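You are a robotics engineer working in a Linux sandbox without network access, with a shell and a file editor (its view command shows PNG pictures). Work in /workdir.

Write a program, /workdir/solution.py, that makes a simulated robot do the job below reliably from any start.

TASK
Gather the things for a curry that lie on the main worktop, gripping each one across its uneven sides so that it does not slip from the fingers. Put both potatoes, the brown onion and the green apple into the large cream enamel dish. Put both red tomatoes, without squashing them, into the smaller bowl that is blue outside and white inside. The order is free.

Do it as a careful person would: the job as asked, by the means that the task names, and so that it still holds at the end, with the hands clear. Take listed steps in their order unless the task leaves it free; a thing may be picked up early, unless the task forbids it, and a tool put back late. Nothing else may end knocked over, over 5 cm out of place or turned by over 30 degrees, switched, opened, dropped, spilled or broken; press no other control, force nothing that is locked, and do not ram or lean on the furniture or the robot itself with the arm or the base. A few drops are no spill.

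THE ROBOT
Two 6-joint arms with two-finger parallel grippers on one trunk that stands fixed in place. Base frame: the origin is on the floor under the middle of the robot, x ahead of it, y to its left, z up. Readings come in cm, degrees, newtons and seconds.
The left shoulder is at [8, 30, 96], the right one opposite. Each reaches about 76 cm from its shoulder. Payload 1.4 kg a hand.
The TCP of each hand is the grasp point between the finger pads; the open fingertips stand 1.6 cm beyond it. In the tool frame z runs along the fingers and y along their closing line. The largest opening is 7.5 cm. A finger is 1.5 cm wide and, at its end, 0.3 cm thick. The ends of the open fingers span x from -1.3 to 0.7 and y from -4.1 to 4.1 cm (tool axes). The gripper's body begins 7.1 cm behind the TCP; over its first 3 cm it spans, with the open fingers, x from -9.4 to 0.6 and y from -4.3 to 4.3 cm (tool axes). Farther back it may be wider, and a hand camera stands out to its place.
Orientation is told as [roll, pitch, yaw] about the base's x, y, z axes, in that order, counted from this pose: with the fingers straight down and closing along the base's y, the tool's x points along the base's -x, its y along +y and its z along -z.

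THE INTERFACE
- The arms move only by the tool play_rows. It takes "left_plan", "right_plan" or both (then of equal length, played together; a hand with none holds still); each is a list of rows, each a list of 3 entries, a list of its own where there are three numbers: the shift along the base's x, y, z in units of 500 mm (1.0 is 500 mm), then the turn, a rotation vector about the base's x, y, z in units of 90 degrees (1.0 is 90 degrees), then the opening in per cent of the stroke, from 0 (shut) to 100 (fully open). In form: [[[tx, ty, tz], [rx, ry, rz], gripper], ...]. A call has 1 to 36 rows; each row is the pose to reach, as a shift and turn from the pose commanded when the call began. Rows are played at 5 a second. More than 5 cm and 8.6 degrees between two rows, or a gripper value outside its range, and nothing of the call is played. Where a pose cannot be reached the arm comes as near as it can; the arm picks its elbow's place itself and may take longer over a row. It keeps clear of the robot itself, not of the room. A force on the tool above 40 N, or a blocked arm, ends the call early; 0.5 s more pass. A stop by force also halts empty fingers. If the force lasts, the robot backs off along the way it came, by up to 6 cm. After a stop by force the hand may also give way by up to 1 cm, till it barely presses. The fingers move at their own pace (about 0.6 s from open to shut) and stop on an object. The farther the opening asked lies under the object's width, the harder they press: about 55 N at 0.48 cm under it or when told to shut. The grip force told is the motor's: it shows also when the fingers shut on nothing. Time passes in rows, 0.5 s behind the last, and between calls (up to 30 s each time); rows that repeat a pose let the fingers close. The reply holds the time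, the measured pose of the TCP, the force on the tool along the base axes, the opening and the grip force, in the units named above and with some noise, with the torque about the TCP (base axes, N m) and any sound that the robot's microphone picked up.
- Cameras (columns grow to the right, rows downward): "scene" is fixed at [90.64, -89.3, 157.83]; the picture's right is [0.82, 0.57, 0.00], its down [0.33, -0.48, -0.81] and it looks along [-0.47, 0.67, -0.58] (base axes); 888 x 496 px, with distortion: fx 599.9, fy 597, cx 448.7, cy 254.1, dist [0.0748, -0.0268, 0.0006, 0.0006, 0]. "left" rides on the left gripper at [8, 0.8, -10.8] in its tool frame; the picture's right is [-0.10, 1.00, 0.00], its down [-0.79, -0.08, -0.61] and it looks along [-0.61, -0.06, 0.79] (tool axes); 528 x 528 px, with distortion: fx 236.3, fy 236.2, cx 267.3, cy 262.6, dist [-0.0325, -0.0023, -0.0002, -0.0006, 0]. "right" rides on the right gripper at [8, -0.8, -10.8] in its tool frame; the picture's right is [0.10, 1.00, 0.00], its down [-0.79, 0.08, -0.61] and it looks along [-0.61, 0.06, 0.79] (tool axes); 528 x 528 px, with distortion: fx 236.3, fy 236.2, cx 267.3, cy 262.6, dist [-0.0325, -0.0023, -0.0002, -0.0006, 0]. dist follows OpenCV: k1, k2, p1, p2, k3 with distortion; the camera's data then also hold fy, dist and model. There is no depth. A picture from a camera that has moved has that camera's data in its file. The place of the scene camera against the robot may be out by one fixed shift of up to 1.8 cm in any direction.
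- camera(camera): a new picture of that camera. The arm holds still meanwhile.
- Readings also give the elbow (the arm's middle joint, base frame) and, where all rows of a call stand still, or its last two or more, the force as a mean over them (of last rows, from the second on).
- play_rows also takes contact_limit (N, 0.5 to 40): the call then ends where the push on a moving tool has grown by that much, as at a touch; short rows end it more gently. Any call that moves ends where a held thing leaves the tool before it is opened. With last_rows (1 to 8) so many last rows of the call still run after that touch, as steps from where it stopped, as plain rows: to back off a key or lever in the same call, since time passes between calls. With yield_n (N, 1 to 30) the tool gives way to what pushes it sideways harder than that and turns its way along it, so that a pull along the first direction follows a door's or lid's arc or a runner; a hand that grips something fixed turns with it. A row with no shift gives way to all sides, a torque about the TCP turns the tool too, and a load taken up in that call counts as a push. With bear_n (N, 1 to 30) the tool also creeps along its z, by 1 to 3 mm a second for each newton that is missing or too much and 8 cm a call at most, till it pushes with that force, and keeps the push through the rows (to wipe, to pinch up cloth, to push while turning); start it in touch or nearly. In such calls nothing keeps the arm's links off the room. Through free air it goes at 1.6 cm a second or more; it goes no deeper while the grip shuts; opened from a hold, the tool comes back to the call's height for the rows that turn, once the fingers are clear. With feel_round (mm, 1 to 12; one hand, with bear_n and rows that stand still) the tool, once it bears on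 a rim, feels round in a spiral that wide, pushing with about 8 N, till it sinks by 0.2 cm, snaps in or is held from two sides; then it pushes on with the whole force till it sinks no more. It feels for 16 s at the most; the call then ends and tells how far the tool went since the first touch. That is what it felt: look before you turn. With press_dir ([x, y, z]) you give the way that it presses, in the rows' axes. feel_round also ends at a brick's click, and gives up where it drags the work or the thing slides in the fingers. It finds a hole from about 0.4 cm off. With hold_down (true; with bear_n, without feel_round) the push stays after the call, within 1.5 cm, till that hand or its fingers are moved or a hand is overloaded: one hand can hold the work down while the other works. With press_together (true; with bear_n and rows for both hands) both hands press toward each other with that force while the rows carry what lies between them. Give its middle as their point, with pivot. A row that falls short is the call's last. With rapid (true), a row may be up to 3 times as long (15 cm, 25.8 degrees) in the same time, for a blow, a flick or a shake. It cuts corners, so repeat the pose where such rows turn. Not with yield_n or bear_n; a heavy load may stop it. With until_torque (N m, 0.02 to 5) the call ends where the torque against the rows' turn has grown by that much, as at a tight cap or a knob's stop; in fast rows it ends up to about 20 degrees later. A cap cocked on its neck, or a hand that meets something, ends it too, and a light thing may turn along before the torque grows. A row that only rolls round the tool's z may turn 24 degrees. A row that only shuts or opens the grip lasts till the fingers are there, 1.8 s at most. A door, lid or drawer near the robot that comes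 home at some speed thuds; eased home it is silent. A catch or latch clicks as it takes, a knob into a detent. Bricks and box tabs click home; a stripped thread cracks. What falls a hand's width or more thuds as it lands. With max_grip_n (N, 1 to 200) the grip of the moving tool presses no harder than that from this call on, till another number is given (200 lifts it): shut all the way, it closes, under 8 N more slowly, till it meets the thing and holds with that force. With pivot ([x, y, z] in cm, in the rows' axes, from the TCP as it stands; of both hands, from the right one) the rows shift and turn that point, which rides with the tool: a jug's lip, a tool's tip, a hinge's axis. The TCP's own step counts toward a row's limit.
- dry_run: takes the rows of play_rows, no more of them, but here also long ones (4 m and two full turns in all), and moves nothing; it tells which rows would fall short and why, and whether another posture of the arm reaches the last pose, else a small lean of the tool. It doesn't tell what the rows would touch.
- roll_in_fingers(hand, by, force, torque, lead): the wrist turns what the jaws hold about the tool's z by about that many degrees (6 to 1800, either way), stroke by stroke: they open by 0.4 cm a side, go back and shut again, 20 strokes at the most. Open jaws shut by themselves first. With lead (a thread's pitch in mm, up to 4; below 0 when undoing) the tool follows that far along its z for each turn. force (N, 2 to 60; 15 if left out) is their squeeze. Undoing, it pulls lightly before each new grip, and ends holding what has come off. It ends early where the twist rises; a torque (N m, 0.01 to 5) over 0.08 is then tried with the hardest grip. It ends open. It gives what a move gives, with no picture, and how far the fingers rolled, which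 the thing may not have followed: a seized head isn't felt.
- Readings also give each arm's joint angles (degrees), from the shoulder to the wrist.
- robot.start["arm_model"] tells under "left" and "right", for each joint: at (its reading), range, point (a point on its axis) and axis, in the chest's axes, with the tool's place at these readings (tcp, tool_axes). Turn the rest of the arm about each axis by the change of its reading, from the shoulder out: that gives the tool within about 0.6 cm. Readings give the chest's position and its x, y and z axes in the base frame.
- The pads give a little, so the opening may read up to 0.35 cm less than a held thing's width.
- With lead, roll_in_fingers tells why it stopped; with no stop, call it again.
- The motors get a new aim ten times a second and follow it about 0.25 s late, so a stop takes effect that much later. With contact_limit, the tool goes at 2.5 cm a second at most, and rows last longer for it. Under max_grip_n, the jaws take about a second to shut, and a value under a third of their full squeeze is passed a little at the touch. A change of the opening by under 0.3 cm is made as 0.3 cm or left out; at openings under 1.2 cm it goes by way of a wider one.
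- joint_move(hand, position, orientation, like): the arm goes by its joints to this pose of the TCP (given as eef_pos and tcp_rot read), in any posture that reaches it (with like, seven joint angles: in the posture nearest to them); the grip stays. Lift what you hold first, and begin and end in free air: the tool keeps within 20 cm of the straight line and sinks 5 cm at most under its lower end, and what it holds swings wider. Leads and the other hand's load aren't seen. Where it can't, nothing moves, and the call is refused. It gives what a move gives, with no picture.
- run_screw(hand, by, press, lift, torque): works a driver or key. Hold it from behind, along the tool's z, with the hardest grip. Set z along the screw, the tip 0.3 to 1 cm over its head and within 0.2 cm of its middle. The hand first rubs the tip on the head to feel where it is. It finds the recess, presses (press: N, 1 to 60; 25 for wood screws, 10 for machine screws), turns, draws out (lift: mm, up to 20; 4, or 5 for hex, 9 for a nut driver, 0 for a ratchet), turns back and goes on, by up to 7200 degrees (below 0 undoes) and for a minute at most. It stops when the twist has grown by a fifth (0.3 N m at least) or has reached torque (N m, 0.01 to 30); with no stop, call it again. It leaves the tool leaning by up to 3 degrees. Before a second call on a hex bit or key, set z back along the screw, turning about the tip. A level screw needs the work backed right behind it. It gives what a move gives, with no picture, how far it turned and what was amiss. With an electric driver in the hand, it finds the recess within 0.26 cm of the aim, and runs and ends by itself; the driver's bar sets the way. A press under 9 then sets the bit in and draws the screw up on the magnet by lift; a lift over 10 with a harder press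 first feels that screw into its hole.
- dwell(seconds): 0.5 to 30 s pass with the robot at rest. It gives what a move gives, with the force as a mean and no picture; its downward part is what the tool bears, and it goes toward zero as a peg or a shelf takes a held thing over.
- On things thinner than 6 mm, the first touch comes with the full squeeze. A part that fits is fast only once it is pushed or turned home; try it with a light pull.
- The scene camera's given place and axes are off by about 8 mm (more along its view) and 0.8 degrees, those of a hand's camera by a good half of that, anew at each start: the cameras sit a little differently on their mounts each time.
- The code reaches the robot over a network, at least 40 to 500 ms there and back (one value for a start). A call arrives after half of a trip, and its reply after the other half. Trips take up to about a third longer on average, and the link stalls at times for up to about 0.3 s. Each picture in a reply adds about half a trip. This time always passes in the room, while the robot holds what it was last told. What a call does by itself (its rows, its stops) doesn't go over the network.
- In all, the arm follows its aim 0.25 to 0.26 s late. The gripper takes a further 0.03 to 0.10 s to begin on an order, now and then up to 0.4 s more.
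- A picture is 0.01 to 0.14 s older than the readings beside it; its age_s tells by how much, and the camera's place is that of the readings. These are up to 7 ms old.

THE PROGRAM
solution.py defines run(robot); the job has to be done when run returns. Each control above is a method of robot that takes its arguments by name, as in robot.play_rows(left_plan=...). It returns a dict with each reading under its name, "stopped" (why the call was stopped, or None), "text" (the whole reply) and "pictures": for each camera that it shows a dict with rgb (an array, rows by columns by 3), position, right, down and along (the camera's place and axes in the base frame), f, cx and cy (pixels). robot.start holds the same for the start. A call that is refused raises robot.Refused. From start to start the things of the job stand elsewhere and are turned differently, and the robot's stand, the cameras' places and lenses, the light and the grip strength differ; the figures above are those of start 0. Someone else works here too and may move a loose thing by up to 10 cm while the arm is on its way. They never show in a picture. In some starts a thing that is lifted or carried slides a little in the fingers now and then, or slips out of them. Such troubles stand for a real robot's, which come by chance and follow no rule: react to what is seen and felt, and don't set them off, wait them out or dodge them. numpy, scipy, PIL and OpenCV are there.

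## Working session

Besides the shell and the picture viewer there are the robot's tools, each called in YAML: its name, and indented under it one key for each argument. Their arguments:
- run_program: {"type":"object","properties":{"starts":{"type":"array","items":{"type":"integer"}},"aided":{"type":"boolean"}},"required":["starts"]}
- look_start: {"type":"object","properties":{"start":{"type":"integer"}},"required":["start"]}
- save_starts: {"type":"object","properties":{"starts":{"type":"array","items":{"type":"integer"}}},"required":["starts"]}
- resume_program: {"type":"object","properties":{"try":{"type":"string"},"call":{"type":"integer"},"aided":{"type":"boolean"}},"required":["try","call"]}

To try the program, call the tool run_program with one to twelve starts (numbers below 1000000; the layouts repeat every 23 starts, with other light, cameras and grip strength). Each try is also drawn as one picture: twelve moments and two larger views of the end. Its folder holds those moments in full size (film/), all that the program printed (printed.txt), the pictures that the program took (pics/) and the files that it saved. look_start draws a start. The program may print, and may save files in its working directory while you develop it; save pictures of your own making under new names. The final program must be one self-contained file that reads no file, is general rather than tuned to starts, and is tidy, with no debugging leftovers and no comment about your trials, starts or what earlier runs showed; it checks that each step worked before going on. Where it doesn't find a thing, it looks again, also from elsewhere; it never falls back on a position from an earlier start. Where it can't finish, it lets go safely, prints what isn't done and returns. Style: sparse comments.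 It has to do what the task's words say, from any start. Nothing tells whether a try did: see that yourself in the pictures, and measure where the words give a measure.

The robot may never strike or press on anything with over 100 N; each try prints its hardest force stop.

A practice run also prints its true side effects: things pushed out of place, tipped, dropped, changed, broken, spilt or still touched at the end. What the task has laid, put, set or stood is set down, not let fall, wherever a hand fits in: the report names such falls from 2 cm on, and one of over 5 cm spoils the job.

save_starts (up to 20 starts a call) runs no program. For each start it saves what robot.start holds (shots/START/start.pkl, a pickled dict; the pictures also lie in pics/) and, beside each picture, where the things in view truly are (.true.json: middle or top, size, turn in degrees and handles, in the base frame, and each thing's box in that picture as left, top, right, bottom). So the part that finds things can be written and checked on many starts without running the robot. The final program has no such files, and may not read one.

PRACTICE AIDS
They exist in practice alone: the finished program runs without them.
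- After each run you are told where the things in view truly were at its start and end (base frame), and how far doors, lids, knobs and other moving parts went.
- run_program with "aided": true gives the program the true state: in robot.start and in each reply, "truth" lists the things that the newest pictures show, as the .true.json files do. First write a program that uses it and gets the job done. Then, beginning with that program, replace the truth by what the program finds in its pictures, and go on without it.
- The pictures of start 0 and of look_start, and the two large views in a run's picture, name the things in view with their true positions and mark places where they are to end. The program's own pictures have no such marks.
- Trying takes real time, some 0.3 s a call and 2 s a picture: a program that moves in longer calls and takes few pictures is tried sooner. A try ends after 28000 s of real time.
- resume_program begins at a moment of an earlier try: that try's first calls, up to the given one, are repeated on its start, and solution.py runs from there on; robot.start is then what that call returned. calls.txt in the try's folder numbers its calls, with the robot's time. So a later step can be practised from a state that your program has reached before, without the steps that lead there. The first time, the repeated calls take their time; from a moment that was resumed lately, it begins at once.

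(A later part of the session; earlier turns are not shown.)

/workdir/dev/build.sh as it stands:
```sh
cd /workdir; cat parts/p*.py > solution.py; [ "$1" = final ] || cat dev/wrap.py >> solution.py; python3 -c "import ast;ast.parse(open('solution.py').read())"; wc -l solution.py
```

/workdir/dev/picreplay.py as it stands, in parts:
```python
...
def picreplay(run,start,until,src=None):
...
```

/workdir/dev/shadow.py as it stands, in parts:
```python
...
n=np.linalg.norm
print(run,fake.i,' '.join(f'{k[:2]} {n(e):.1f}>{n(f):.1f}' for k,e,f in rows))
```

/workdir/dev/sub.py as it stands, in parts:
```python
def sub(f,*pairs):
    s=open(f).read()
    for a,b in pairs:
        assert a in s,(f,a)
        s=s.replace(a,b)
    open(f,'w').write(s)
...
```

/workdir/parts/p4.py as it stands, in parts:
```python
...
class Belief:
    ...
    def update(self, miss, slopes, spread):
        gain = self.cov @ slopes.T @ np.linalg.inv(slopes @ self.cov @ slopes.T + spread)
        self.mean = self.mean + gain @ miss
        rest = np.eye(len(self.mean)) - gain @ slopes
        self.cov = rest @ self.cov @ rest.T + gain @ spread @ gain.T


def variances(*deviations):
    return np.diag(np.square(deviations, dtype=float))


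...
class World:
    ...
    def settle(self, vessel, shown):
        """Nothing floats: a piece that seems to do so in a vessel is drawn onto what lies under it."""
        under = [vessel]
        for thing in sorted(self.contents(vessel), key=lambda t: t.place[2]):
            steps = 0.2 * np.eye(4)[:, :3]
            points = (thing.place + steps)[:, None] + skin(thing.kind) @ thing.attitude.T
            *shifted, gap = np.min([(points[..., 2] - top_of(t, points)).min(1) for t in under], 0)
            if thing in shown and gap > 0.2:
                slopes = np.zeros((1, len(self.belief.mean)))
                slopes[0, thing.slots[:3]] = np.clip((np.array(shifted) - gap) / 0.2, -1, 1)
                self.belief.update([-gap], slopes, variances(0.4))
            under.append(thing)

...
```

```bash
cd /workdir && python3 - <<'E'
exec(open('dev/sub.py').read())
sub('parts/p4.py',("""                self.belief.update([-gap], slopes, variances(0.4))
""","""                slopes[0, vessel.slots[:2]] = -slopes[0, thing.slots[:2]]
                self.belief.update([-gap], slopes, variances(0.4))
"""))
E
sh dev/build.sh final; cp solution.py dev/cand.py; cp solution_run018.py solution.py
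export OMP_NUM_THREADS=1 OPENBLAS_NUM_THREADS=1
python3 - <<'E'
import sys; sys.path.insert(0,'dev')
from picreplay import *
job,G=picreplay('runs/018_start68',68,172,'dev/cand.py')
print('\n'.join(l[:190] for l in G['TRACE'] if '  t' not in l and ('po[ 7' in l or 'right dish' in l))[-1300:])
E
sed -i "s/print(run,fake.i,/print(run,fake.i,'drift',sh.world.dish.place-job.world.dish.place,sh.world.bowl.place-job.world.bowl.place,/" dev/shadow.py
ls -d runs/015* runs/017* | xargs -P 2 -n 1 python3 dev/shadow.py
```

```text
1423 solution.py
8. -18.] span48.8 h9.0 p[ 67.6  -18.39  94.05] load at [-2.71  3.15 94.06]
130 look scene to[53.1 13.6 92.4] to[57.2 30.4 92.4] ap[55.4  1.2 93.1] po[ 73.4 -23.6  92.3]46 po[ 74.1 -17.5  93.4]-25 di[ 70.7 -21.5  97.5] bo[69.  11.4 95.5] 
140 look right po[ 74.1 -17.1  93.4]-24 po[ 73.5 -23.4  92.3]26 on[ 68.1 -26.   94.7] di[ 70.8 -21.2  97.5] 
141 look scene to[53.  13.8 92.4] to[57.  30.7 92.4] ap[55.3  1.4 93.1] on[ 68.3 -26.1  94.6] po[ 73.6 -23.2  92.2]31 di[ 70.7 -21.2  97.5] bo[68.9 11.8 95.5] 
PLAN right dish c5.4 tilt51 slope20 q456 [ 24.  11. -17.] span48.2 h8.5 p[ 67.73 -18.03  94.31] load at [-2.94  3.02 95.2 ]
159 look right po[ 73.9 -17.4  93.2]-25 po[ 73.8 -23.3  92.4]31 on[ 68.6 -25.9  95.1] di[ 70.6 -21.4  97.5] LOAD [-0.68  0.   -0.68]
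PLAN right dish c3.8 tilt49 slope21 q456 [ 27.   6. -23.] span48.5 h8.5 p[ 67.62 -17.68  94.14] load at [-3.04  3.36 95.04]
161 look scene to[57.  30.5 92.4] to[52.9 13.8 92.5] po[ 73.8 -23.2  92.3]48 di[ 70.6 -21.4  97.5] bo[68.8 11.7 95.5] 
171 look right ap[ 67.7 -19.5  93.8] on[ 68.2 -25.9  94.7] po[ 74.9 -17.3  93.3]-30 po[ 73.9 -23.5  92.3]36 di[ 70.6 -21.3  97.5] 
172 look scene to[52.9 13.8 92.5] to[56.9 30.6 92.4] ap[ 67.5 -19.5  93.8] on[ 67.9 -25.6  94.7] po[ 74.4 -23.4  92. ]48 di[ 70.6 -21.4  97.5] bo[68.8 11.7 95.5] 
runs/015_start40 211 drift [ 0. -0. -0.] [-0.  0. -0.] po 0.2>0.1 po 0.1>0.1 po 0.4>0.5 po 0.1>0.2 po 0.2>0.6 on 0.3>0.3 to 0.3>0.3 to 0.3>0.2
runs/015_start41 214 drift [ 0.   0.1 -0. ] [-0.  0. -0.] po 0.4>0.3 po 0.6>0.4 po 0.3>0.4 po 1.4>0.2 po 0.4>0.5 po 1.0>0.4 on 0.4>0.3 to 0.3>0.2
runs/015_start42 226 drift [ 0.  0. -0.] [ 0.  0. -0.] po 0.1>0.1 po 0.4>0.4 po 0.1>0.1 po 0.2>0.2 po 0.1>0.2 on 0.9>0.7 po 0.2>0.2 po 0.1>0.2 on 0.9>0.7 to 0.2>0.2 to 0.2>0.2
runs/015_start43 211 drift [ 0.  0. -0.] [-0.  0. -0.] po 0.1>0.1 po 0.2>0.2 po 0.3>0.2 po 0.2>0.2 po 0.7>0.7 on 0.6>0.6 to 0.2>0.2 to 0.3>0.2
runs/015_start44 221 drift [ 0.  0. -0.] [ 0.   0.1 -0. ] po 0.2>0.3 po 0.3>0.2 po 0.4>0.5 po 0.6>0.6 po 0.4>0.5 on 0.4>0.4 to 0.4>0.1 to 0.4>0.3
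runs/015_start45 223 drift [ 0.   0.1 -0.1] [ 0.   0.1 -0. ] po 0.2>0.2 po 0.3>0.3 po 0.9>0.4 po 0.3>0.3 po 0.8>0.3 po 0.3>0.2 po 0.8>0.7 on 1.0>1.0 po 0.4>0.3 po 0.8>0.8 on 1.0>0.9 to 0.2>0.2
runs/015_start46 220 drift [ 0.  0. -0.] [-0.  0. -0.] po 0.3>0.3 po 0.2>0.1 po 0.7>0.6 po 0.1>0.1 po 0.3>0.2 on 0.4>0.4 to 0.4>0.2
runs/015_start47 213 drift [ 0.  0. -0.] [ 0.  0. -0.] po 0.5>0.2 po 0.4>0.3 po 0.3>0.3 po 0.4>0.3 po 0.4>0.3 po 0.3>0.3 po 0.1>0.1 on 0.5>0.5 to 0.2>0.2
runs/015_start49 227 drift [ 0.  0. -0.] [ 0.  0. -0.] po 0.2>0.2 po 0.2>0.2 po 0.7>0.7 po 0.3>0.3 po 0.7>0.7 po 0.2>0.2 po 0.4>0.5 on 0.5>0.5 to 0.2>0.2
runs/015_start48 246 drift [-0. -0. -0.] [-0.  0. -0.] po 0.1>0.1 po 0.1>0.1 po 0.9>0.2 po 0.1>0.1 po 0.7>0.0 on 0.5>0.3 to 0.2>0.2
runs/015_start50 223 drift [-0.  0. -0.] [-0. -0. -0.] po 0.2>0.3 po 0.2>0.3 po 0.1>0.1 po 0.5>0.4 po 0.3>0.3 po 0.6>0.2 on 0.7>0.8 to 0.5>0.2
runs/017_start51 210 drift [-0.  -0.1 -0.1] [ 0.  0. -0.] po 0.2>0.2 po 0.2>0.2 po 0.2>0.2 po 0.2>0.2 po 0.2>0.1 on 0.8>0.8 to 0.1>0.1
```

```bash
cd /workdir && sh dev/build.sh final && cp solution.py solution_run021.py && grep -c "DEV" solution.py; sed -n '/    def observe(self/,/    def pose_slopes/p' solution.py
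```

```text
1423 solution.py
0
    def observe(self, camera, view):
        """Work a picture into the belief and give the things that it showed."""
        for thing in self.obstacles():
            drift = 0.03 if thing in self.vessels else 0.08
            self.belief.fade(thing.slots, 1.0, variances(drift, drift, 0, 2))
        slopes = self.aim(camera, view)
        doubt = np.sqrt(np.diag(slopes @ self.belief.cov @ slopes.T))
        sightings = [s for kind in PRODUCE for s in find_produce(view, kind, self.lying(kind, view.origin, doubt))]
        shown = self.absorb(camera, view, sightings, [t for t in self.produce if not t.held])
        for vessel in self.vessels:
            slopes = self.aim(camera, view)
            if view.origin[2] > WORKTOP + VESSELS[vessel.kind][-1, 1] + 3:
                shown += self.observe_vessel(camera, view, vessel, np.sqrt(np.diag(slopes @ self.belief.cov @ slopes.T)))
            self.settle(vessel, shown)
        self.aim(camera, view)
        return shown

    def settle(self, vessel, shown):
        """Nothing floats: a piece that seems to do so in a vessel is drawn onto what lies under it."""
        under = [vessel]
        for thing in sorted(self.contents(vessel), key=lambda t: t.place[2]):
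            steps = 0.2 * np.eye(4)[:, :3]
            points = (thing.place + steps)[:, None] + skin(thing.kind) @ thing.attitude.T
            *shifted, gap = np.min([(points[..., 2] - top_of(t, points)).min(1) for t in under], 0)
            if thing in shown and gap > 0.2:
                slopes = np.zeros((1, len(self.belief.mean)))
                slopes[0, thing.slots[:3]] = np.clip((np.array(shifted) - gap) / 0.2, -1, 1)
                slopes[0, vessel.slots[:2]] = -slopes[0, thing.slots[:2]]
                self.belief.update([-gap], slopes, variances(0.4))
            under.append(thing)

    def observe_vessel(self, camera, view, vessel, doubt):
        sighting = None
        if vessel.known:
            offset = vessel.place - view.origin
            if -unit(offset)[2] < 0.22:
                return []
            sighting = fit_rim(view, vessel.kind, vessel.place, min(3, 0.9 + 2 * doubt[3:].max() * length(offset)))
        if not (sighting and sighting.sure) and view.origin[2] > OVERVIEW:
            middle = search_rim(view, vessel.kind)
            elsewhere = None if middle is None else fit_rim(view, vessel.kind, middle, 1.0)
            sighting = elsewhere if elsewhere and elsewhere.sure else sighting
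        plausible = self.lying(vessel.kind, view.origin, doubt)
        if sighting and plausible(sighting.values[:3]) and is_level(sighting, doubt[3:5].max()):
            return self.absorb(camera, view, [sighting], [vessel])
        return []

    def pose_slopes(self, camera):
```

run_program:
  starts: [76,77,78,80,81,82,83,84,85,86,90,91]
  aided: false

```text
start 76: the program ran to its end; ended at 348 s after 202 calls; force stops 0; side effects: none; picture: runs/022_start76/film.png
truly, at the start (base frame, cm): potato middle [50.7, -28.9, 91.8], turned -166.0 degrees; enamel dish middle [66.4, -21.0, 93.8], turned 90.0 degrees; onion middle [52.1, -14.2, 92.8], turned -85.0 degrees; potato middle [60.2, -46.8, 91.8], turned -5.0 degrees; apple middle [61.6, -2.3, 92.8], turned 29.0 degrees; tomato middle [49.6, 8.7, 92.4]; porridge bowl middle [63.4, 14.1, 92.9], turned 179.0 degrees; tomato middle [54.3, 29.3, 92.4]; worktop top drawer middle [74.7, 29.2, 78.8], slid to 0.0 (shut 0.0, open 54.0); worktop third drawer middle [74.7, 29.2, 64.8], slid to 0.0 (shut 0.0, open 54.0); orange half middle [78.5, 12.5, 93.0], turned 90.0 degrees; plate cupboard right door middle [49.8, -55.5, 49.2], turned to 0.0 degrees (shut 0.0, open 100.0); plastic board middle [78.5, 8.2, 90.6], turned 90.0 degrees; sponge middle [78.0, 53.0, 91.6]
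truly, at the end (base frame, cm): potato middle [69.6, -17.2, 93.0], turned 150.0 degrees; enamel dish middle [66.4, -21.0, 93.8], turned 90.0 degrees; onion middle [63.1, -18.0, 93.5], turned -69.0 degrees; potato middle [68.7, -23.6, 92.5], turned 39.0 degrees; apple middle [62.3, -24.7, 94.4], turned 8.0 degrees; tomato middle [65.6, 12.7, 93.5]; porridge bowl middle [63.3, 14.3, 92.9], turned 176.0 degrees; tomato middle [61.5, 16.9, 94.2]
truly, parts that move: worktop top drawer slides from 0 (shut) to 540 (open) mm: 0 at the start, 0 to 0 on the way, 0 at the end; worktop third drawer slides from 0 (shut) to 540 (open) mm: 0 at the start, 0 to 0 on the way, 0 at the end; plate cupboard right door turns from 0 (shut) to 100 (open) degrees: 0 at the start, 0 to 0 on the way, 0 at the end; kitchen scale tare button slides from 0 (shut) to 2 (open) mm: -0 at the start, -0 to -0 on the way, -0 at the end; sandwich press switch turns from -7 (shut) to 7 (open) degrees: -7 at the start, -7 to -7 on the way, -7 at the end; sandwich press plate turns from 0 (shut) to 100 (open) degrees: 0.1 at the start, 0 to 0.1 on the way, -0 at the end; plate cupboard left door turns from 0 (shut) to 100 (open) degrees: 0 at the start, 0 to 0 on the way, 0 at the end; juicer cone turns from 0 (shut) to 360 (open) degrees: -0 at the start, -0 to -0 on the way, -0 at the end

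start 77: the program ran to its end; ended at 348 s after 215 calls; force stops 0; side effects: none; picture: runs/022_start77/film.png
truly, at the start (base frame, cm): potato middle [53.6, -38.6, 91.8], turned -84.0 degrees; enamel dish middle [66.4, -21.0, 93.8], turned 90.0 degrees; onion middle [50.1, -24.6, 92.8], turned -2.0 degrees; potato middle [52.6, -52.2, 91.8], turned -73.0 degrees; apple middle [51.6, 4.0, 92.8], turned -4.0 degrees; tomato middle [51.1, 22.2, 92.4]; porridge bowl middle [64.5, 12.0, 92.9], turned 90.0 degrees; tomato middle [56.6, 35.5, 92.4]; worktop top drawer middle [74.7, 29.2, 78.8], slid to 0.0 (shut 0.0, open 54.0); worktop third drawer middle [74.7, 29.2, 64.8], slid to 0.0 (shut 0.0, open 54.0); orange half middle [78.5, 12.5, 93.0], turned 90.0 degrees; plastic board middle [78.5, 8.2, 90.6], turned 90.0 degrees; sponge middle [78.0, 53.0, 91.6]
truly, at the end (base frame, cm): potato middle [69.2, -24.8, 93.2], turned 28.0 degrees; enamel dish middle [66.4, -21.0, 93.8], turned 90.0 degrees; onion middle [63.7, -16.9, 93.9], turned -18.0 degrees; potato middle [70.7, -18.5, 93.0], turned -47.0 degrees; apple middle [63.1, -23.5, 93.8], turned -25.0 degrees; tomato middle [62.8, 14.4, 94.2]; porridge bowl middle [64.4, 12.2, 92.9], turned 87.0 degrees; tomato middle [66.3, 10.0, 93.5]
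truly, parts that move: worktop top drawer slides from 0 (shut) to 540 (open) mm: 0 at the start, 0 to 0 on the way, 0 at the end; worktop third drawer slides from 0 (shut) to 540 (open) mm: 0 at the start, 0 to 0 on the way, 0 at the end; kitchen scale tare button slides from 0 (shut) to 2 (open) mm: -0 at the start, -0 to -0 on the way, -0 at the end; sandwich press switch turns from -7 (shut) to 7 (open) degrees: -7 at the start, -7 to -7 on the way, -7 at the end; plate cupboard right door turns from 0 (shut) to 100 (open) degrees: 0 at the start, 0 to 0 on the way, 0 at the end; sandwich press plate turns from 0 (shut) to 100 (open) degrees: 0.1 at the start, 0 to 0.1 on the way, -0 at the end; plate cupboard left door turns from 0 (shut) to 100 (open) degrees: 0 at the start, 0 to 0 on the way, 0 at the end; filter tap turns from 0 (shut) to 60 (open) degrees: -0 at the start, -0 to -0 on the way, -0 at the end

start 78: the program ran to its end; ended at 322 s after 209 calls; force stops 0; side effects: none; picture: runs/022_start78/film.png
truly, at the start (base frame, cm): potato middle [50.6, -13.6, 91.8], turned -93.0 degrees; enamel dish middle [66.4, -11.0, 93.8], turned 90.0 degrees; onion middle [50.0, 5.0, 92.8], turned 1.0 degrees; potato middle [65.7, -31.7, 91.8], turned -40.0 degrees; apple middle [61.2, 8.4, 92.8], turned -64.0 degrees; tomato middle [50.1, 19.4, 92.4]; porridge bowl middle [64.5, 22.0, 92.9], turned 90.0 degrees; tomato middle [59.3, 36.2, 92.4]; worktop top drawer middle [74.7, 39.2, 78.8], slid to 0.0 (shut 0.0, open 54.0); orange half middle [78.5, 22.5, 93.0], turned 90.0 degrees; plastic board middle [78.5, 18.2, 90.6], turned 90.0 degrees; slice of bread middle [80.6, -28.2, 92.1]; bread board middle [80.5, -34.5, 90.7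], turned 90.0 degrees; orange half middle [78.5, 14.0, 93.0], turned 90.0 degrees; slice of bread middle [80.6, -41.0, 92.1]; worktop third drawer middle [74.7, 39.2, 64.8], slid to 0.0 (shut 0.0, open 54.0)
truly, at the end (base frame, cm): potato middle [71.6, -12.4, 93.2], turned 46.0 degrees; enamel dish middle [66.4, -11.0, 93.8], turned 90.0 degrees; onion middle [64.8, -14.5, 93.5], turned -3.0 degrees; potato middle [67.9, -6.4, 93.1], turned -48.0 degrees; apple middle [62.0, -8.4, 93.8], turned -56.0 degrees; tomato middle [61.5, 22.6, 94.2]; porridge bowl middle [64.4, 21.9, 92.9], turned 93.0 degrees; tomato middle [67.0, 21.1, 93.4]
truly, parts that move: worktop top drawer slides from 0 (shut) to 540 (open) mm: 0 at the start, 0 to 0 on the way, 0 at the end; worktop third drawer slides from 0 (shut) to 540 (open) mm: 0 at the start, 0 to 0 on the way, 0 at the end; plate cupboard right door turns from 0 (shut) to 100 (open) degrees: 0 at the start, 0 to 0 on the way, 0 at the end; kitchen scale tare button slides from 0 (shut) to 2 (open) mm: -0 at the start, -0 to -0 on the way, -0 at the end; sandwich press switch turns from -7 (shut) to 7 (open) degrees: -7 at the start, -7 to -7 on the way, -7 at the end; sandwich press plate turns from 0 (shut) to 100 (open) degrees: 0.1 at the start, 0 to 0.1 on the way, -0 at the end; plate cupboard left door turns from 0 (shut) to 100 (open) degrees: 0 at the start, 0 to 0 on the way, 0 at the end; filter tap turns from 0 (shut) to 60 (open) degrees: -0 at the start, -0 to -0 on the way, -0 at the end

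start 80: the program ran to its end; ended at 353 s after 198 calls; force stops 0; side effects: none; picture: runs/022_start80/film.png
truly, at the start (base frame, cm): potato middle [44.5, -38.3, 91.8], turned 86.0 degrees; enamel dish middle [61.4, -26.0, 93.8], turned 90.0 degrees; onion middle [43.5, -21.6, 92.8], turned 94.0 degrees; potato middle [50.4, -49.0, 91.8], turned -131.0 degrees; apple middle [49.1, -9.0, 92.8], turned 119.0 degrees; tomato middle [44.1, 5.8, 92.4]; porridge bowl middle [59.5, 7.0, 92.9], turned 90.0 degrees; tomato middle [55.2, 28.5, 92.4]; worktop top drawer middle [69.7, 24.2, 78.8], slid to 0.0 (shut 0.0, open 54.0); plate cupboard right door middle [44.8, -60.5, 49.2], turned to 0.0 degrees (shut 0.0, open 100.0)
truly, at the end (base frame, cm): potato middle [62.8, -22.2, 93.5], turned 153.0 degrees; enamel dish middle [61.4, -26.0, 93.8], turned 90.0 degrees; onion middle [60.0, -30.1, 93.8], turned 129.0 degrees; potato middle [66.2, -27.8, 93.1], turned -119.0 degrees; apple middle [56.2, -24.6, 94.2], turned 93.0 degrees; tomato middle [61.2, 4.7, 93.6]; porridge bowl middle [59.5, 7.2, 92.9], turned 86.0 degrees; tomato middle [57.2, 9.1, 94.0]; filter tap middle [81.0, 33.0, 104.2], turned to -0.0 degrees (shut 0.0, open 60.0); sponge middle [73.0, 48.0, 91.6]
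truly, parts that move: worktop top drawer slides from 0 (shut) to 540 (open) mm: 0 at the start, 0 to 0 on the way, 0 at the end; plate cupboard right door turns from 0 (shut) to 100 (open) degrees: 0 at the start, 0 to 0 on the way, 0 at the end; filter tap turns from 0 (shut) to 60 (open) degrees: -0 at the start, -0 to -0 on the way, -0 at the end; sandwich press switch turns from -7 (shut) to 7 (open) degrees: -7 at the start, -7 to -7 on the way, -7 at the end; sandwich press plate turns from 0 (shut) to 100 (open) degrees: 0.1 at the start, 0 to 0.1 on the way, -0 at the end; plate cupboard left door turns from 0 (shut) to 100 (open) degrees: 0 at the start, 0 to 0 on the way, 0 at the end; worktop third drawer slides from 0 (shut) to 540 (open) mm: 0 at the start, 0 to 0 on the way, 0 at the end; juicer cone turns from 0 (shut) to 360 (open) degrees: -0 at the start, -0 to -0 on the way, -0 at the end

start 81: the program ran to its end; ended at 331 s after 215 calls; force stops 0; side effects: none; picture: runs/022_start81/film.png
truly, at the start (base frame, cm): potato middle [55.2, -28.1, 91.8], turned -164.0 degrees; enamel dish middle [71.4, -26.0, 93.8], turned 90.0 degrees; onion middle [52.3, -14.9, 92.8], turned 89.0 degrees; potato middle [58.1, -57.0, 91.8], turned -85.0 degrees; apple middle [64.6, -7.7, 92.8], turned 42.0 degrees; tomato middle [56.6, 9.0, 92.4]; porridge bowl middle [69.5, 7.0, 92.9], turned 90.0 degrees; tomato middle [65.6, 31.7, 92.4]; worktop top drawer middle [79.7, 24.2, 78.8], slid to 0.0 (shut 0.0, open 54.0); plate cupboard left door middle [54.8, -20.1, 49.2], turned to 0.0 degrees (shut 0.0, open 100.0)
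truly, at the end (base frame, cm): potato middle [75.7, -28.6, 92.9], turned -99.0 degrees; enamel dish middle [71.4, -26.0, 93.8], turned 90.0 degrees; onion middle [69.7, -29.8, 93.8], turned 85.0 degrees; potato middle [73.2, -21.6, 93.0], turned -31.0 degrees; apple middle [67.6, -23.9, 93.8], turned -5.0 degrees; tomato middle [71.6, 4.5, 93.6]; porridge bowl middle [69.6, 6.7, 92.9], turned 90.0 degrees; tomato middle [66.7, 8.0, 94.2]
truly, parts that move: worktop top drawer slides from 0 (shut) to 540 (open) mm: 0 at the start, 0 to 0 on the way, 0 at the end; plate cupboard left door turns from 0 (shut) to 100 (open) degrees: 0 at the start, 0 to 0 on the way, 0 at the end; kitchen scale tare button slides from 0 (shut) to 2 (open) mm: -0 at the start, -0 to -0 on the way, -0 at the end; sandwich press switch turns from -7 (shut) to 7 (open) degrees: -7 at the start, -7 to -7 on the way, -7 at the end; plate cupboard right door turns from 0 (shut) to 100 (open) degrees: 0 at the start, 0 to 0 on the way, 0 at the end; sandwich press plate turns from 0 (shut) to 100 (open) degrees: 0.1 at the start, 0 to 0.1 on the way, -0 at the end; filter tap turns from 0 (shut) to 60 (open) degrees: -0 at the start, -0 to -0 on the way, -0 at the end; worktop third drawer slides from 0 (shut) to 540 (open) mm: 0 at the start, 0 to 0 on the way, 0 at the end

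start 82: the program ran to its end; ended at 361 s after 208 calls; force stops 0; side effects: none; picture: runs/022_start82/film.png
truly, at the start (base frame, cm): potato middle [49.7, -35.3, 91.8], turned 173.0 degrees; enamel dish middle [66.4, -26.0, 93.8], turned 90.0 degrees; onion middle [50.6, -21.5, 92.8], turned -83.0 degrees; potato middle [56.7, -61.1, 91.8], turned 64.0 degrees; apple middle [58.6, -7.2, 92.8], turned 5.0 degrees; tomato middle [49.7, 4.5, 92.4]; porridge bowl middle [62.5, 12.8, 92.9], turned 86.0 degrees; tomato middle [62.5, 28.6, 92.4]; worktop top drawer middle [74.7, 24.2, 78.8], slid to 0.0 (shut 0.0, open 54.0); sponge middle [78.0, 48.0, 91.6]; worktop third drawer middle [74.7, 24.2, 64.8], slid to 0.0 (shut 0.0, open 54.0)
truly, at the end (base frame, cm): potato middle [70.8, -22.4, 93.4], turned 103.0 degrees; enamel dish middle [66.4, -26.0, 93.8], turned 90.0 degrees; onion middle [69.3, -28.7, 93.5], turned -54.0 degrees; potato middle [63.9, -29.1, 94.3], turned -7.0 degrees; apple middle [64.6, -22.8, 93.5], turned -14.0 degrees; tomato middle [59.6, 13.9, 94.3]; porridge bowl middle [62.5, 12.9, 92.9], turned 87.0 degrees; tomato middle [65.1, 12.7, 93.4]
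truly, parts that move: worktop top drawer slides from 0 (shut) to 540 (open) mm: 0 at the start, 0 to 0 on the way, 0 at the end; worktop third drawer slides from 0 (shut) to 540 (open) mm: 0 at the start, 0 to 0 on the way, 0 at the end; sandwich press plate turns from 0 (shut) to 100 (open) degrees: 0.1 at the start, 0 to 0.1 on the way, -0 at the end; plate cupboard left door turns from 0 (shut) to 100 (open) degrees: 0 at the start, 0 to 0 on the way, 0 at the end; sandwich press switch turns from -7 (shut) to 7 (open) degrees: -7 at the start, -7 to -7 on the way, -7 at the end; filter tap turns from 0 (shut) to 60 (open) degrees: -0 at the start, -0 to -0 on the way, -0 at the end; iron heat dial turns from 0 (shut) to 270 (open) degrees: 0 at the start, 0 to 0 on the way, 0 at the end; kitchen scale tare button slides from 0 (shut) to 2 (open) mm: -0 at the start, -0 to -0 on the way, -0 at the end

start 83: the program ran to its end; ended at 353 s after 209 calls; force stops 0; side effects: none; picture: runs/022_start83/film.png
truly, at the start (base frame, cm): potato middle [48.7, -33.4, 91.8], turned 89.0 degrees; enamel dish middle [66.4, -21.0, 93.8], turned 90.0 degrees; onion middle [50.2, -10.3, 92.8], turned -75.0 degrees; potato middle [62.1, -44.7, 91.8], turned 163.0 degrees; apple middle [59.5, -1.0, 92.8], turned -5.0 degrees; tomato middle [49.5, 2.2, 92.4]; porridge bowl middle [63.3, 13.4, 92.9], turned -4.0 degrees; tomato middle [56.4, 39.0, 92.4]; worktop top drawer middle [74.7, 29.2, 78.8], slid to 0.0 (shut 0.0, open 54.0); worktop third drawer middle [74.7, 29.2, 64.8], slid to 0.0 (shut 0.0, open 54.0); orange half middle [78.5, 12.5, 93.0], turned 90.0 degrees; plate cupboard right door middle [49.8, -55.5, 49.2], turned to 0.0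 degrees (shut 0.0, open 100.0); plastic board middle [78.5, 8.2, 90.6], turned 90.0 degrees; sponge middle [78.0, 53.0, 91.6]
truly, at the end (base frame, cm): potato middle [69.3, -18.2, 92.6], turned 168.0 degrees; enamel dish middle [66.4, -21.0, 93.8], turned 90.0 degrees; onion middle [63.6, -24.3, 93.8], turned -78.0 degrees; potato middle [69.7, -24.3, 93.0], turned -129.0 degrees; apple middle [62.6, -16.9, 94.1], turned -29.0 degrees; tomato middle [66.3, 12.9, 93.6]; porridge bowl middle [63.4, 13.4, 92.9], turned -4.0 degrees; tomato middle [60.4, 13.6, 94.1]
truly, parts that move: worktop top drawer slides from 0 (shut) to 540 (open) mm: 0 at the start, 0 to 0 on the way, 0 at the end; worktop third drawer slides from 0 (shut) to 540 (open) mm: 0 at the start, 0 to 0 on the way, 0 at the end; plate cupboard right door turns from 0 (shut) to 100 (open) degrees: 0 at the start, 0 to 0 on the way, 0 at the end; sandwich press switch turns from -7 (shut) to 7 (open) degrees: -7 at the start, -7 to -7 on the way, -7 at the end; kitchen scale tare button slides from 0 (shut) to 2 (open) mm: -0 at the start, -0 to -0 on the way, -0 at the end; sandwich press plate turns from 0 (shut) to 100 (open) degrees: 0.1 at the start, 0 to 0.1 on the way, -0 at the end; plate cupboard left door turns from 0 (shut) to 100 (open) degrees: 0 at the start, 0 to 0 on the way, 0 at the end; filter tap turns from 0 (shut) to 60 (open) degrees: -0 at the start, -0 to -0 on the way, -0 at the end

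start 84: the program ran to its end; ended at 383 s after 207 calls; force stops 0; side effects: none; picture: runs/022_start84/film.png
truly, at the start (base frame, cm): potato middle [49.8, -30.7, 91.8], turned -86.0 degrees; enamel dish middle [66.4, -21.0, 93.8], turned 90.0 degrees; onion middle [49.7, -15.7, 92.8], turned 165.0 degrees; potato middle [56.7, -54.3, 91.8], turned -4.0 degrees; apple middle [57.8, -3.1, 92.8], turned 61.0 degrees; tomato middle [52.3, 7.5, 92.4]; porridge bowl middle [64.5, 12.0, 92.9], turned 90.0 degrees; tomato middle [61.6, 38.8, 92.4]; worktop top drawer middle [74.7, 29.2, 78.8], slid to 0.0 (shut 0.0, open 54.0); worktop third drawer middle [74.7, 29.2, 64.8], slid to 0.0 (shut 0.0, open 54.0); orange half middle [78.5, 12.5, 93.0], turned 90.0 degrees; plate cupboard right door middle [49.8, -55.5, 49.2], turned to 0.0 degrees (shut 0.0, open 100.0); plastic board middle [78.5, 8.2, 90.6], turned 90.0 degrees; sponge middle [78.0, 53.0, 91.6]
truly, at the end (base frame, cm): potato middle [71.2, -22.9, 93.3], turned 27.0 degrees; enamel dish middle [66.4, -21.0, 93.8], turned 90.0 degrees; onion middle [64.6, -25.5, 93.8], turned -174.0 degrees; potato middle [68.4, -17.9, 92.5], turned 1.0 degrees; apple middle [61.4, -19.6, 94.4], turned 53.0 degrees; tomato middle [67.2, 10.8, 93.7]; porridge bowl middle [64.7, 11.9, 92.9], turned 89.0 degrees; tomato middle [61.9, 12.8, 94.0]
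truly, parts that move: worktop top drawer slides from 0 (shut) to 540 (open) mm: 0 at the start, 0 to 0 on the way, 0 at the end; worktop third drawer slides from 0 (shut) to 540 (open) mm: 0 at the start, 0 to 0 on the way, 0 at the end; plate cupboard right door turns from 0 (shut) to 100 (open) degrees: 0 at the start, 0 to 0 on the way, 0 at the end; kitchen scale tare button slides from 0 (shut) to 2 (open) mm: -0 at the start, -0 to -0 on the way, -0 at the end; sandwich press switch turns from -7 (shut) to 7 (open) degrees: -7 at the start, -7 to -7 on the way, -7 at the end; sandwich press plate turns from 0 (shut) to 100 (open) degrees: 0.1 at the start, 0 to 0.1 on the way, -0 at the end; plate cupboard left door turns from 0 (shut) to 100 (open) degrees: 0 at the start, 0 to 0 on the way, 0 at the end; filter tap turns from 0 (shut) to 60 (open) degrees: -0 at the start, -0 to -0 on the way, -0 at the end

start 85: the program ran to its end; ended at 474 s after 249 calls; force stops 0; side effects: none; picture: runs/022_start85/film.png
truly, at the start (base frame, cm): potato middle [55.2, -25.6, 91.8], turned 176.0 degrees; enamel dish middle [71.4, -16.0, 93.8], turned 90.0 degrees; onion middle [53.9, -13.6, 92.8], turned -7.0 degrees; potato middle [61.0, -46.8, 91.8], turned -2.0 degrees; apple middle [60.6, 2.2, 92.8], turned 33.0 degrees; tomato middle [57.5, 13.9, 92.4]; porridge bowl middle [69.5, 17.0, 92.9], turned 90.0 degrees; tomato middle [64.7, 37.2, 92.4]; worktop top drawer middle [79.7, 34.2, 78.8], slid to 0.0 (shut 0.0, open 54.0)
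truly, at the end (base frame, cm): potato middle [71.9, -19.7, 92.5], turned -139.0 degrees; enamel dish middle [71.2, -16.2, 93.8], turned 90.0 degrees; onion middle [68.5, -12.8, 93.9], turned -44.0 degrees; potato middle [74.8, -13.5, 92.9], turned -57.0 degrees; apple middle [66.3, -19.0, 94.6], turned -21.0 degrees; tomato middle [66.6, 18.1, 94.5]; porridge bowl middle [69.7, 17.2, 92.9], turned 91.0 degrees; tomato middle [72.0, 17.1, 93.3]
truly, parts that move: worktop top drawer slides from 0 (shut) to 540 (open) mm: 0 at the start, 0 to 0 on the way, 0 at the end; sandwich press switch turns from -7 (shut) to 7 (open) degrees: -7 at the start, -7 to -7 on the way, -7 at the end; sandwich press plate turns from 0 (shut) to 100 (open) degrees: 0.1 at the start, 0 to 0.1 on the way, -0 at the end; kitchen scale tare button slides from 0 (shut) to 2 (open) mm: -0 at the start, -0 to -0 on the way, -0 at the end; plate cupboard left door turns from 0 (shut) to 100 (open) degrees: 0 at the start, 0 to 0 on the way, 0 at the end; filter tap turns from 0 (shut) to 60 (open) degrees: -0 at the start, -0 to -0 on the way, -0 at the end; worktop third drawer slides from 0 (shut) to 540 (open) mm: 0 at the start, 0 to 0 on the way, 0 at the end; juicer cone turns from 0 (shut) to 360 (open) degrees: -0 at the start, -0 to -0 on the way, -0 at the end

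start 86: the program ran to its end; ended at 398 s after 212 calls; force stops 0; side effects: none; picture: runs/022_start86/film.png
truly, at the start (base frame, cm): potato middle [44.8, -45.1, 91.8], turned 49.0 degrees; enamel dish middle [61.4, -26.0, 93.8], turned 90.0 degrees; onion middle [44.2, -25.7, 92.8], turned 105.0 degrees; potato middle [58.6, -49.9, 91.8], turned 143.0 degrees; apple middle [59.4, -5.8, 92.8], turned 7.0 degrees; tomato middle [47.0, 5.3, 92.4]; porridge bowl middle [59.5, 7.0, 92.9], turned 90.0 degrees; tomato middle [52.9, 24.4, 92.4]; worktop top drawer middle [69.7, 24.2, 78.8], slid to 0.0 (shut 0.0, open 54.0); plate cupboard right door middle [44.8, -60.5, 49.2], turned to 0.0 degrees (shut 0.0, open 100.0)
truly, at the end (base frame, cm): potato middle [64.2, -28.9, 92.7], turned 30.0 degrees; enamel dish middle [61.4, -26.1, 93.8], turned 91.0 degrees; onion middle [57.5, -29.4, 93.9], turned 136.0 degrees; potato middle [64.4, -21.9, 93.1], turned 132.0 degrees; apple middle [58.0, -22.8, 94.0], turned -31.0 degrees; tomato middle [62.3, 6.1, 93.7]; porridge bowl middle [59.7, 7.0, 92.9], turned 91.0 degrees; tomato middle [56.8, 7.2, 94.1]; sandwich press switch middle [77.7, -31.5, 92.5], turned to -7.0 degrees (shut -7.0, open 7.0)
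truly, parts that move: worktop top drawer slides from 0 (shut) to 540 (open) mm: 0 at the start, 0 to 0 on the way, 0 at the end; plate cupboard right door turns from 0 (shut) to 100 (open) degrees: 0 at the start, 0 to 0 on the way, 0 at the end; sandwich press switch turns from -7 (shut) to 7 (open) degrees: -7 at the start, -7 to -7 on the way, -7 at the end; kitchen scale tare button slides from 0 (shut) to 2 (open) mm: -0 at the start, -0 to -0 on the way, -0 at the end; sandwich press plate turns from 0 (shut) to 100 (open) degrees: 0.1 at the start, 0 to 0.1 on the way, -0 at the end; plate cupboard left door turns from 0 (shut) to 100 (open) degrees: 0 at the start, 0 to 0 on the way, 0 at the end; filter tap turns from 0 (shut) to 60 (open) degrees: -0 at the start, -0 to -0 on the way, -0 at the end; worktop third drawer slides from 0 (shut) to 540 (open) mm: 0 at the start, 0 to 0 on the way, 0 at the end

start 90: the program ran to its end; ended at 343 s after 217 calls; force stops 0; side effects: none; picture: runs/022_start90/film.png
truly, at the start (base frame, cm): potato middle [54.6, -27.2, 91.8], turned -179.0 degrees; enamel dish middle [71.4, -21.0, 93.8], turned 90.0 degrees; onion middle [56.1, -13.9, 92.8], turned -110.0 degrees; potato middle [68.5, -44.7, 91.8], turned -163.0 degrees; apple middle [59.1, -4.2, 92.8], turned 86.0 degrees; tomato middle [57.6, 13.9, 92.4]; porridge bowl middle [69.5, 12.0, 92.9], turned 90.0 degrees; tomato middle [70.3, 33.2, 92.4]; worktop top drawer middle [79.7, 29.2, 78.8], slid to 0.0 (shut 0.0, open 54.0); plate cupboard left door middle [54.8, -15.1, 49.2], turned to 0.0 degrees (shut 0.0, open 100.0)
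truly, at the end (base frame, cm): potato middle [74.6, -23.2, 92.8], turned -115.0 degrees; enamel dish middle [71.3, -20.7, 93.8], turned 92.0 degrees; onion middle [69.5, -18.9, 93.5], turned -117.0 degrees; potato middle [74.5, -15.7, 93.4], turned 140.0 degrees; apple middle [68.5, -25.4, 94.7], turned 68.0 degrees; tomato middle [72.4, 10.9, 93.7]; porridge bowl middle [69.5, 12.0, 92.9], turned 90.0 degrees; tomato middle [67.3, 14.0, 94.0]
truly, parts that move: worktop top drawer slides from 0 (shut) to 540 (open) mm: 0 at the start, 0 to 0 on the way, 0 at the end; plate cupboard left door turns from 0 (shut) to 100 (open) degrees: 0 at the start, 0 to 0 on the way, 0 at the end; sandwich press switch turns from -7 (shut) to 7 (open) degrees: -7 at the start, -7 to -7 on the way, -7 at the end; kitchen scale tare button slides from 0 (shut) to 2 (open) mm: -0 at the start, -0 to -0 on the way, -0 at the end; sandwich press plate turns from 0 (shut) to 100 (open) degrees: 0.1 at the start, -0 to 0.1 on the way, -0 at the end; filter tap turns from 0 (shut) to 60 (open) degrees: -0 at the start, -0 to -0 on the way, -0 at the end; worktop third drawer slides from 0 (shut) to 540 (open) mm: 0 at the start, 0 to 0 on the way, 0 at the end; juicer cone turns from 0 (shut) to 360 (open) degrees: -0 at the start, -0 to -0 on the way, -0 at the end

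start 91: the program ran to its end; ended at 417 s after 219 calls; force stops 0; side effects: none; picture: runs/022_start91/film.png
truly, at the start (base frame, cm): potato middle [53.4, -25.1, 91.8], turned 92.0 degrees; enamel dish middle [71.4, -21.0, 93.8], turned 90.0 degrees; onion middle [53.8, -14.2, 92.8], turned 127.0 degrees; potato middle [56.1, -49.0, 91.8], turned -178.0 degrees; apple middle [56.0, 1.7, 92.8], turned -152.0 degrees; tomato middle [53.6, 14.0, 92.4]; porridge bowl middle [69.5, 12.0, 92.9], turned 90.0 degrees; tomato middle [57.5, 30.9, 92.4]; worktop top drawer middle [79.7, 29.2, 78.8], slid to 0.0 (shut 0.0, open 54.0); plate cupboard left door middle [54.8, -15.1, 49.2], turned to 0.0 degrees (shut 0.0, open 100.0)
truly, at the end (base frame, cm): potato middle [76.4, -23.4, 93.2], turned -133.0 degrees; enamel dish middle [71.4, -21.0, 93.8], turned 90.0 degrees; onion middle [69.5, -25.2, 93.9], turned 139.0 degrees; potato middle [72.7, -17.7, 92.8], turned 139.0 degrees; apple middle [66.9, -19.2, 94.3], turned -154.0 degrees; tomato middle [67.1, 11.1, 94.0]; porridge bowl middle [69.9, 11.9, 92.9], turned 88.0 degrees; tomato middle [72.8, 11.6, 93.6]
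truly, parts that move: worktop top drawer slides from 0 (shut) to 540 (open) mm: 0 at the start, 0 to 0 on the way, 0 at the end; plate cupboard left door turns from 0 (shut) to 100 (open) degrees: 0 at the start, 0 to 0 on the way, 0 at the end; sandwich press plate turns from 0 (shut) to 100 (open) degrees: 0.1 at the start, 0 to 0.1 on the way, -0 at the end; sandwich press switch turns from -7 (shut) to 7 (open) degrees: -7 at the start, -7 to -7 on the way, -7 at the end; kitchen scale tare button slides from 0 (shut) to 2 (open) mm: -0 at the start, -0 to -0 on the way, -0 at the end; plate cupboard right door turns from 0 (shut) to 100 (open) degrees: 0 at the start, 0 to 0 on the way, 0 at the end; worktop third drawer slides from 0 (shut) to 540 (open) mm: 0 at the start, 0 to 0 on the way, 0 at the end; filter tap turns from 0 (shut) to 60 (open) degrees: -0 at the start, -0 to -0 on the way, -0 at the end
```

```bash
cd /workdir && python3 - <<'E'
import glob,json,os
print('; '.join(f"{os.path.basename(f)[:-5]} {[round(x) for x in json.load(open(f))['position']]}" for f in sorted(glob.glob('runs/022_start85/pics/*.json')) if 'scene' not in f))
E
```

```text
000_left [32, 31, 99]; 000_right [32, -31, 99]; 005_left [23, 21, 118]; 007_left [25, 31, 118]; 012_left [25, 31, 118]; 015_left [23, 21, 118]; 017_left [25, 27, 118]; 021_right [23, -21, 118]; 024_right [25, -31, 118]; 026_right [25, -31, 118]; 029_right [23, -21, 118]; 031_right [25, -28, 118]; 035_right [42, -27, 106]; 037_right [43, -26, 103]; 041_right [43, -26, 101]; 043_right [44, -26, 99]; 047_right [42, -27, 107]; 051_right [58, -23, 101]; 068_right [54, -16, 118]; 073_right [48, -46, 103]; 075_right [47, -46, 100]; 079_right [47, -46, 98]; 082_right [48, -46, 96]; 087_right [46, -46, 104]; 091_right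 [61, -6, 104]; 107_right [55, -16, 117]; 111_right [42, -19, 104]; 114_right [42, -19, 101]; 116_right [42, -18, 99]; 119_right [42, -18, 97]; 122_right [41, -19, 105]; 126_right [56, -14, 101]; 140_right [54, -16, 119]; 144_right [49, -3, 101]; 147_right [49, -3, 98]; 150_right [48, -3, 96]; 154_right [48, -3, 94]; 157_right [48, -4, 101]; 160_right [56, -24, 101]; 163_right [55, -15, 101]; 175_right [55, -16, 118]; 179_right [57, -23, 119]; 184_left [51, 38, 103]; 188_left [51, 38, 100]; 193_left [51, 38, 98]; 195_left [51, 37, 96]; 199_left [51, 37, 103]; 202_left [59, 23, 101]; 214_left [53, 17, 118]; 218_left [45, 16, 106]; 220_left [45, 16, 102]; 223_left [45, 16, 100]; 225_left [45, 15, 98]; 228_left [44, 16, 107]; 232_left [53, 22, 103]; 243_left [54, 16, 118]; 248_left [21, 41, 117]; 250_left [25, 30, 118]; 252_left [23, 21, 118]; 255_right [21, -41, 118]; 257_right [25, -31, 117]; 260_right [23, -21, 118]; 262_right [54, -17, 117]; 266_right [56, -23, 119]; 270_left [54, 15, 118]; 274_left [56, 23, 118]
```

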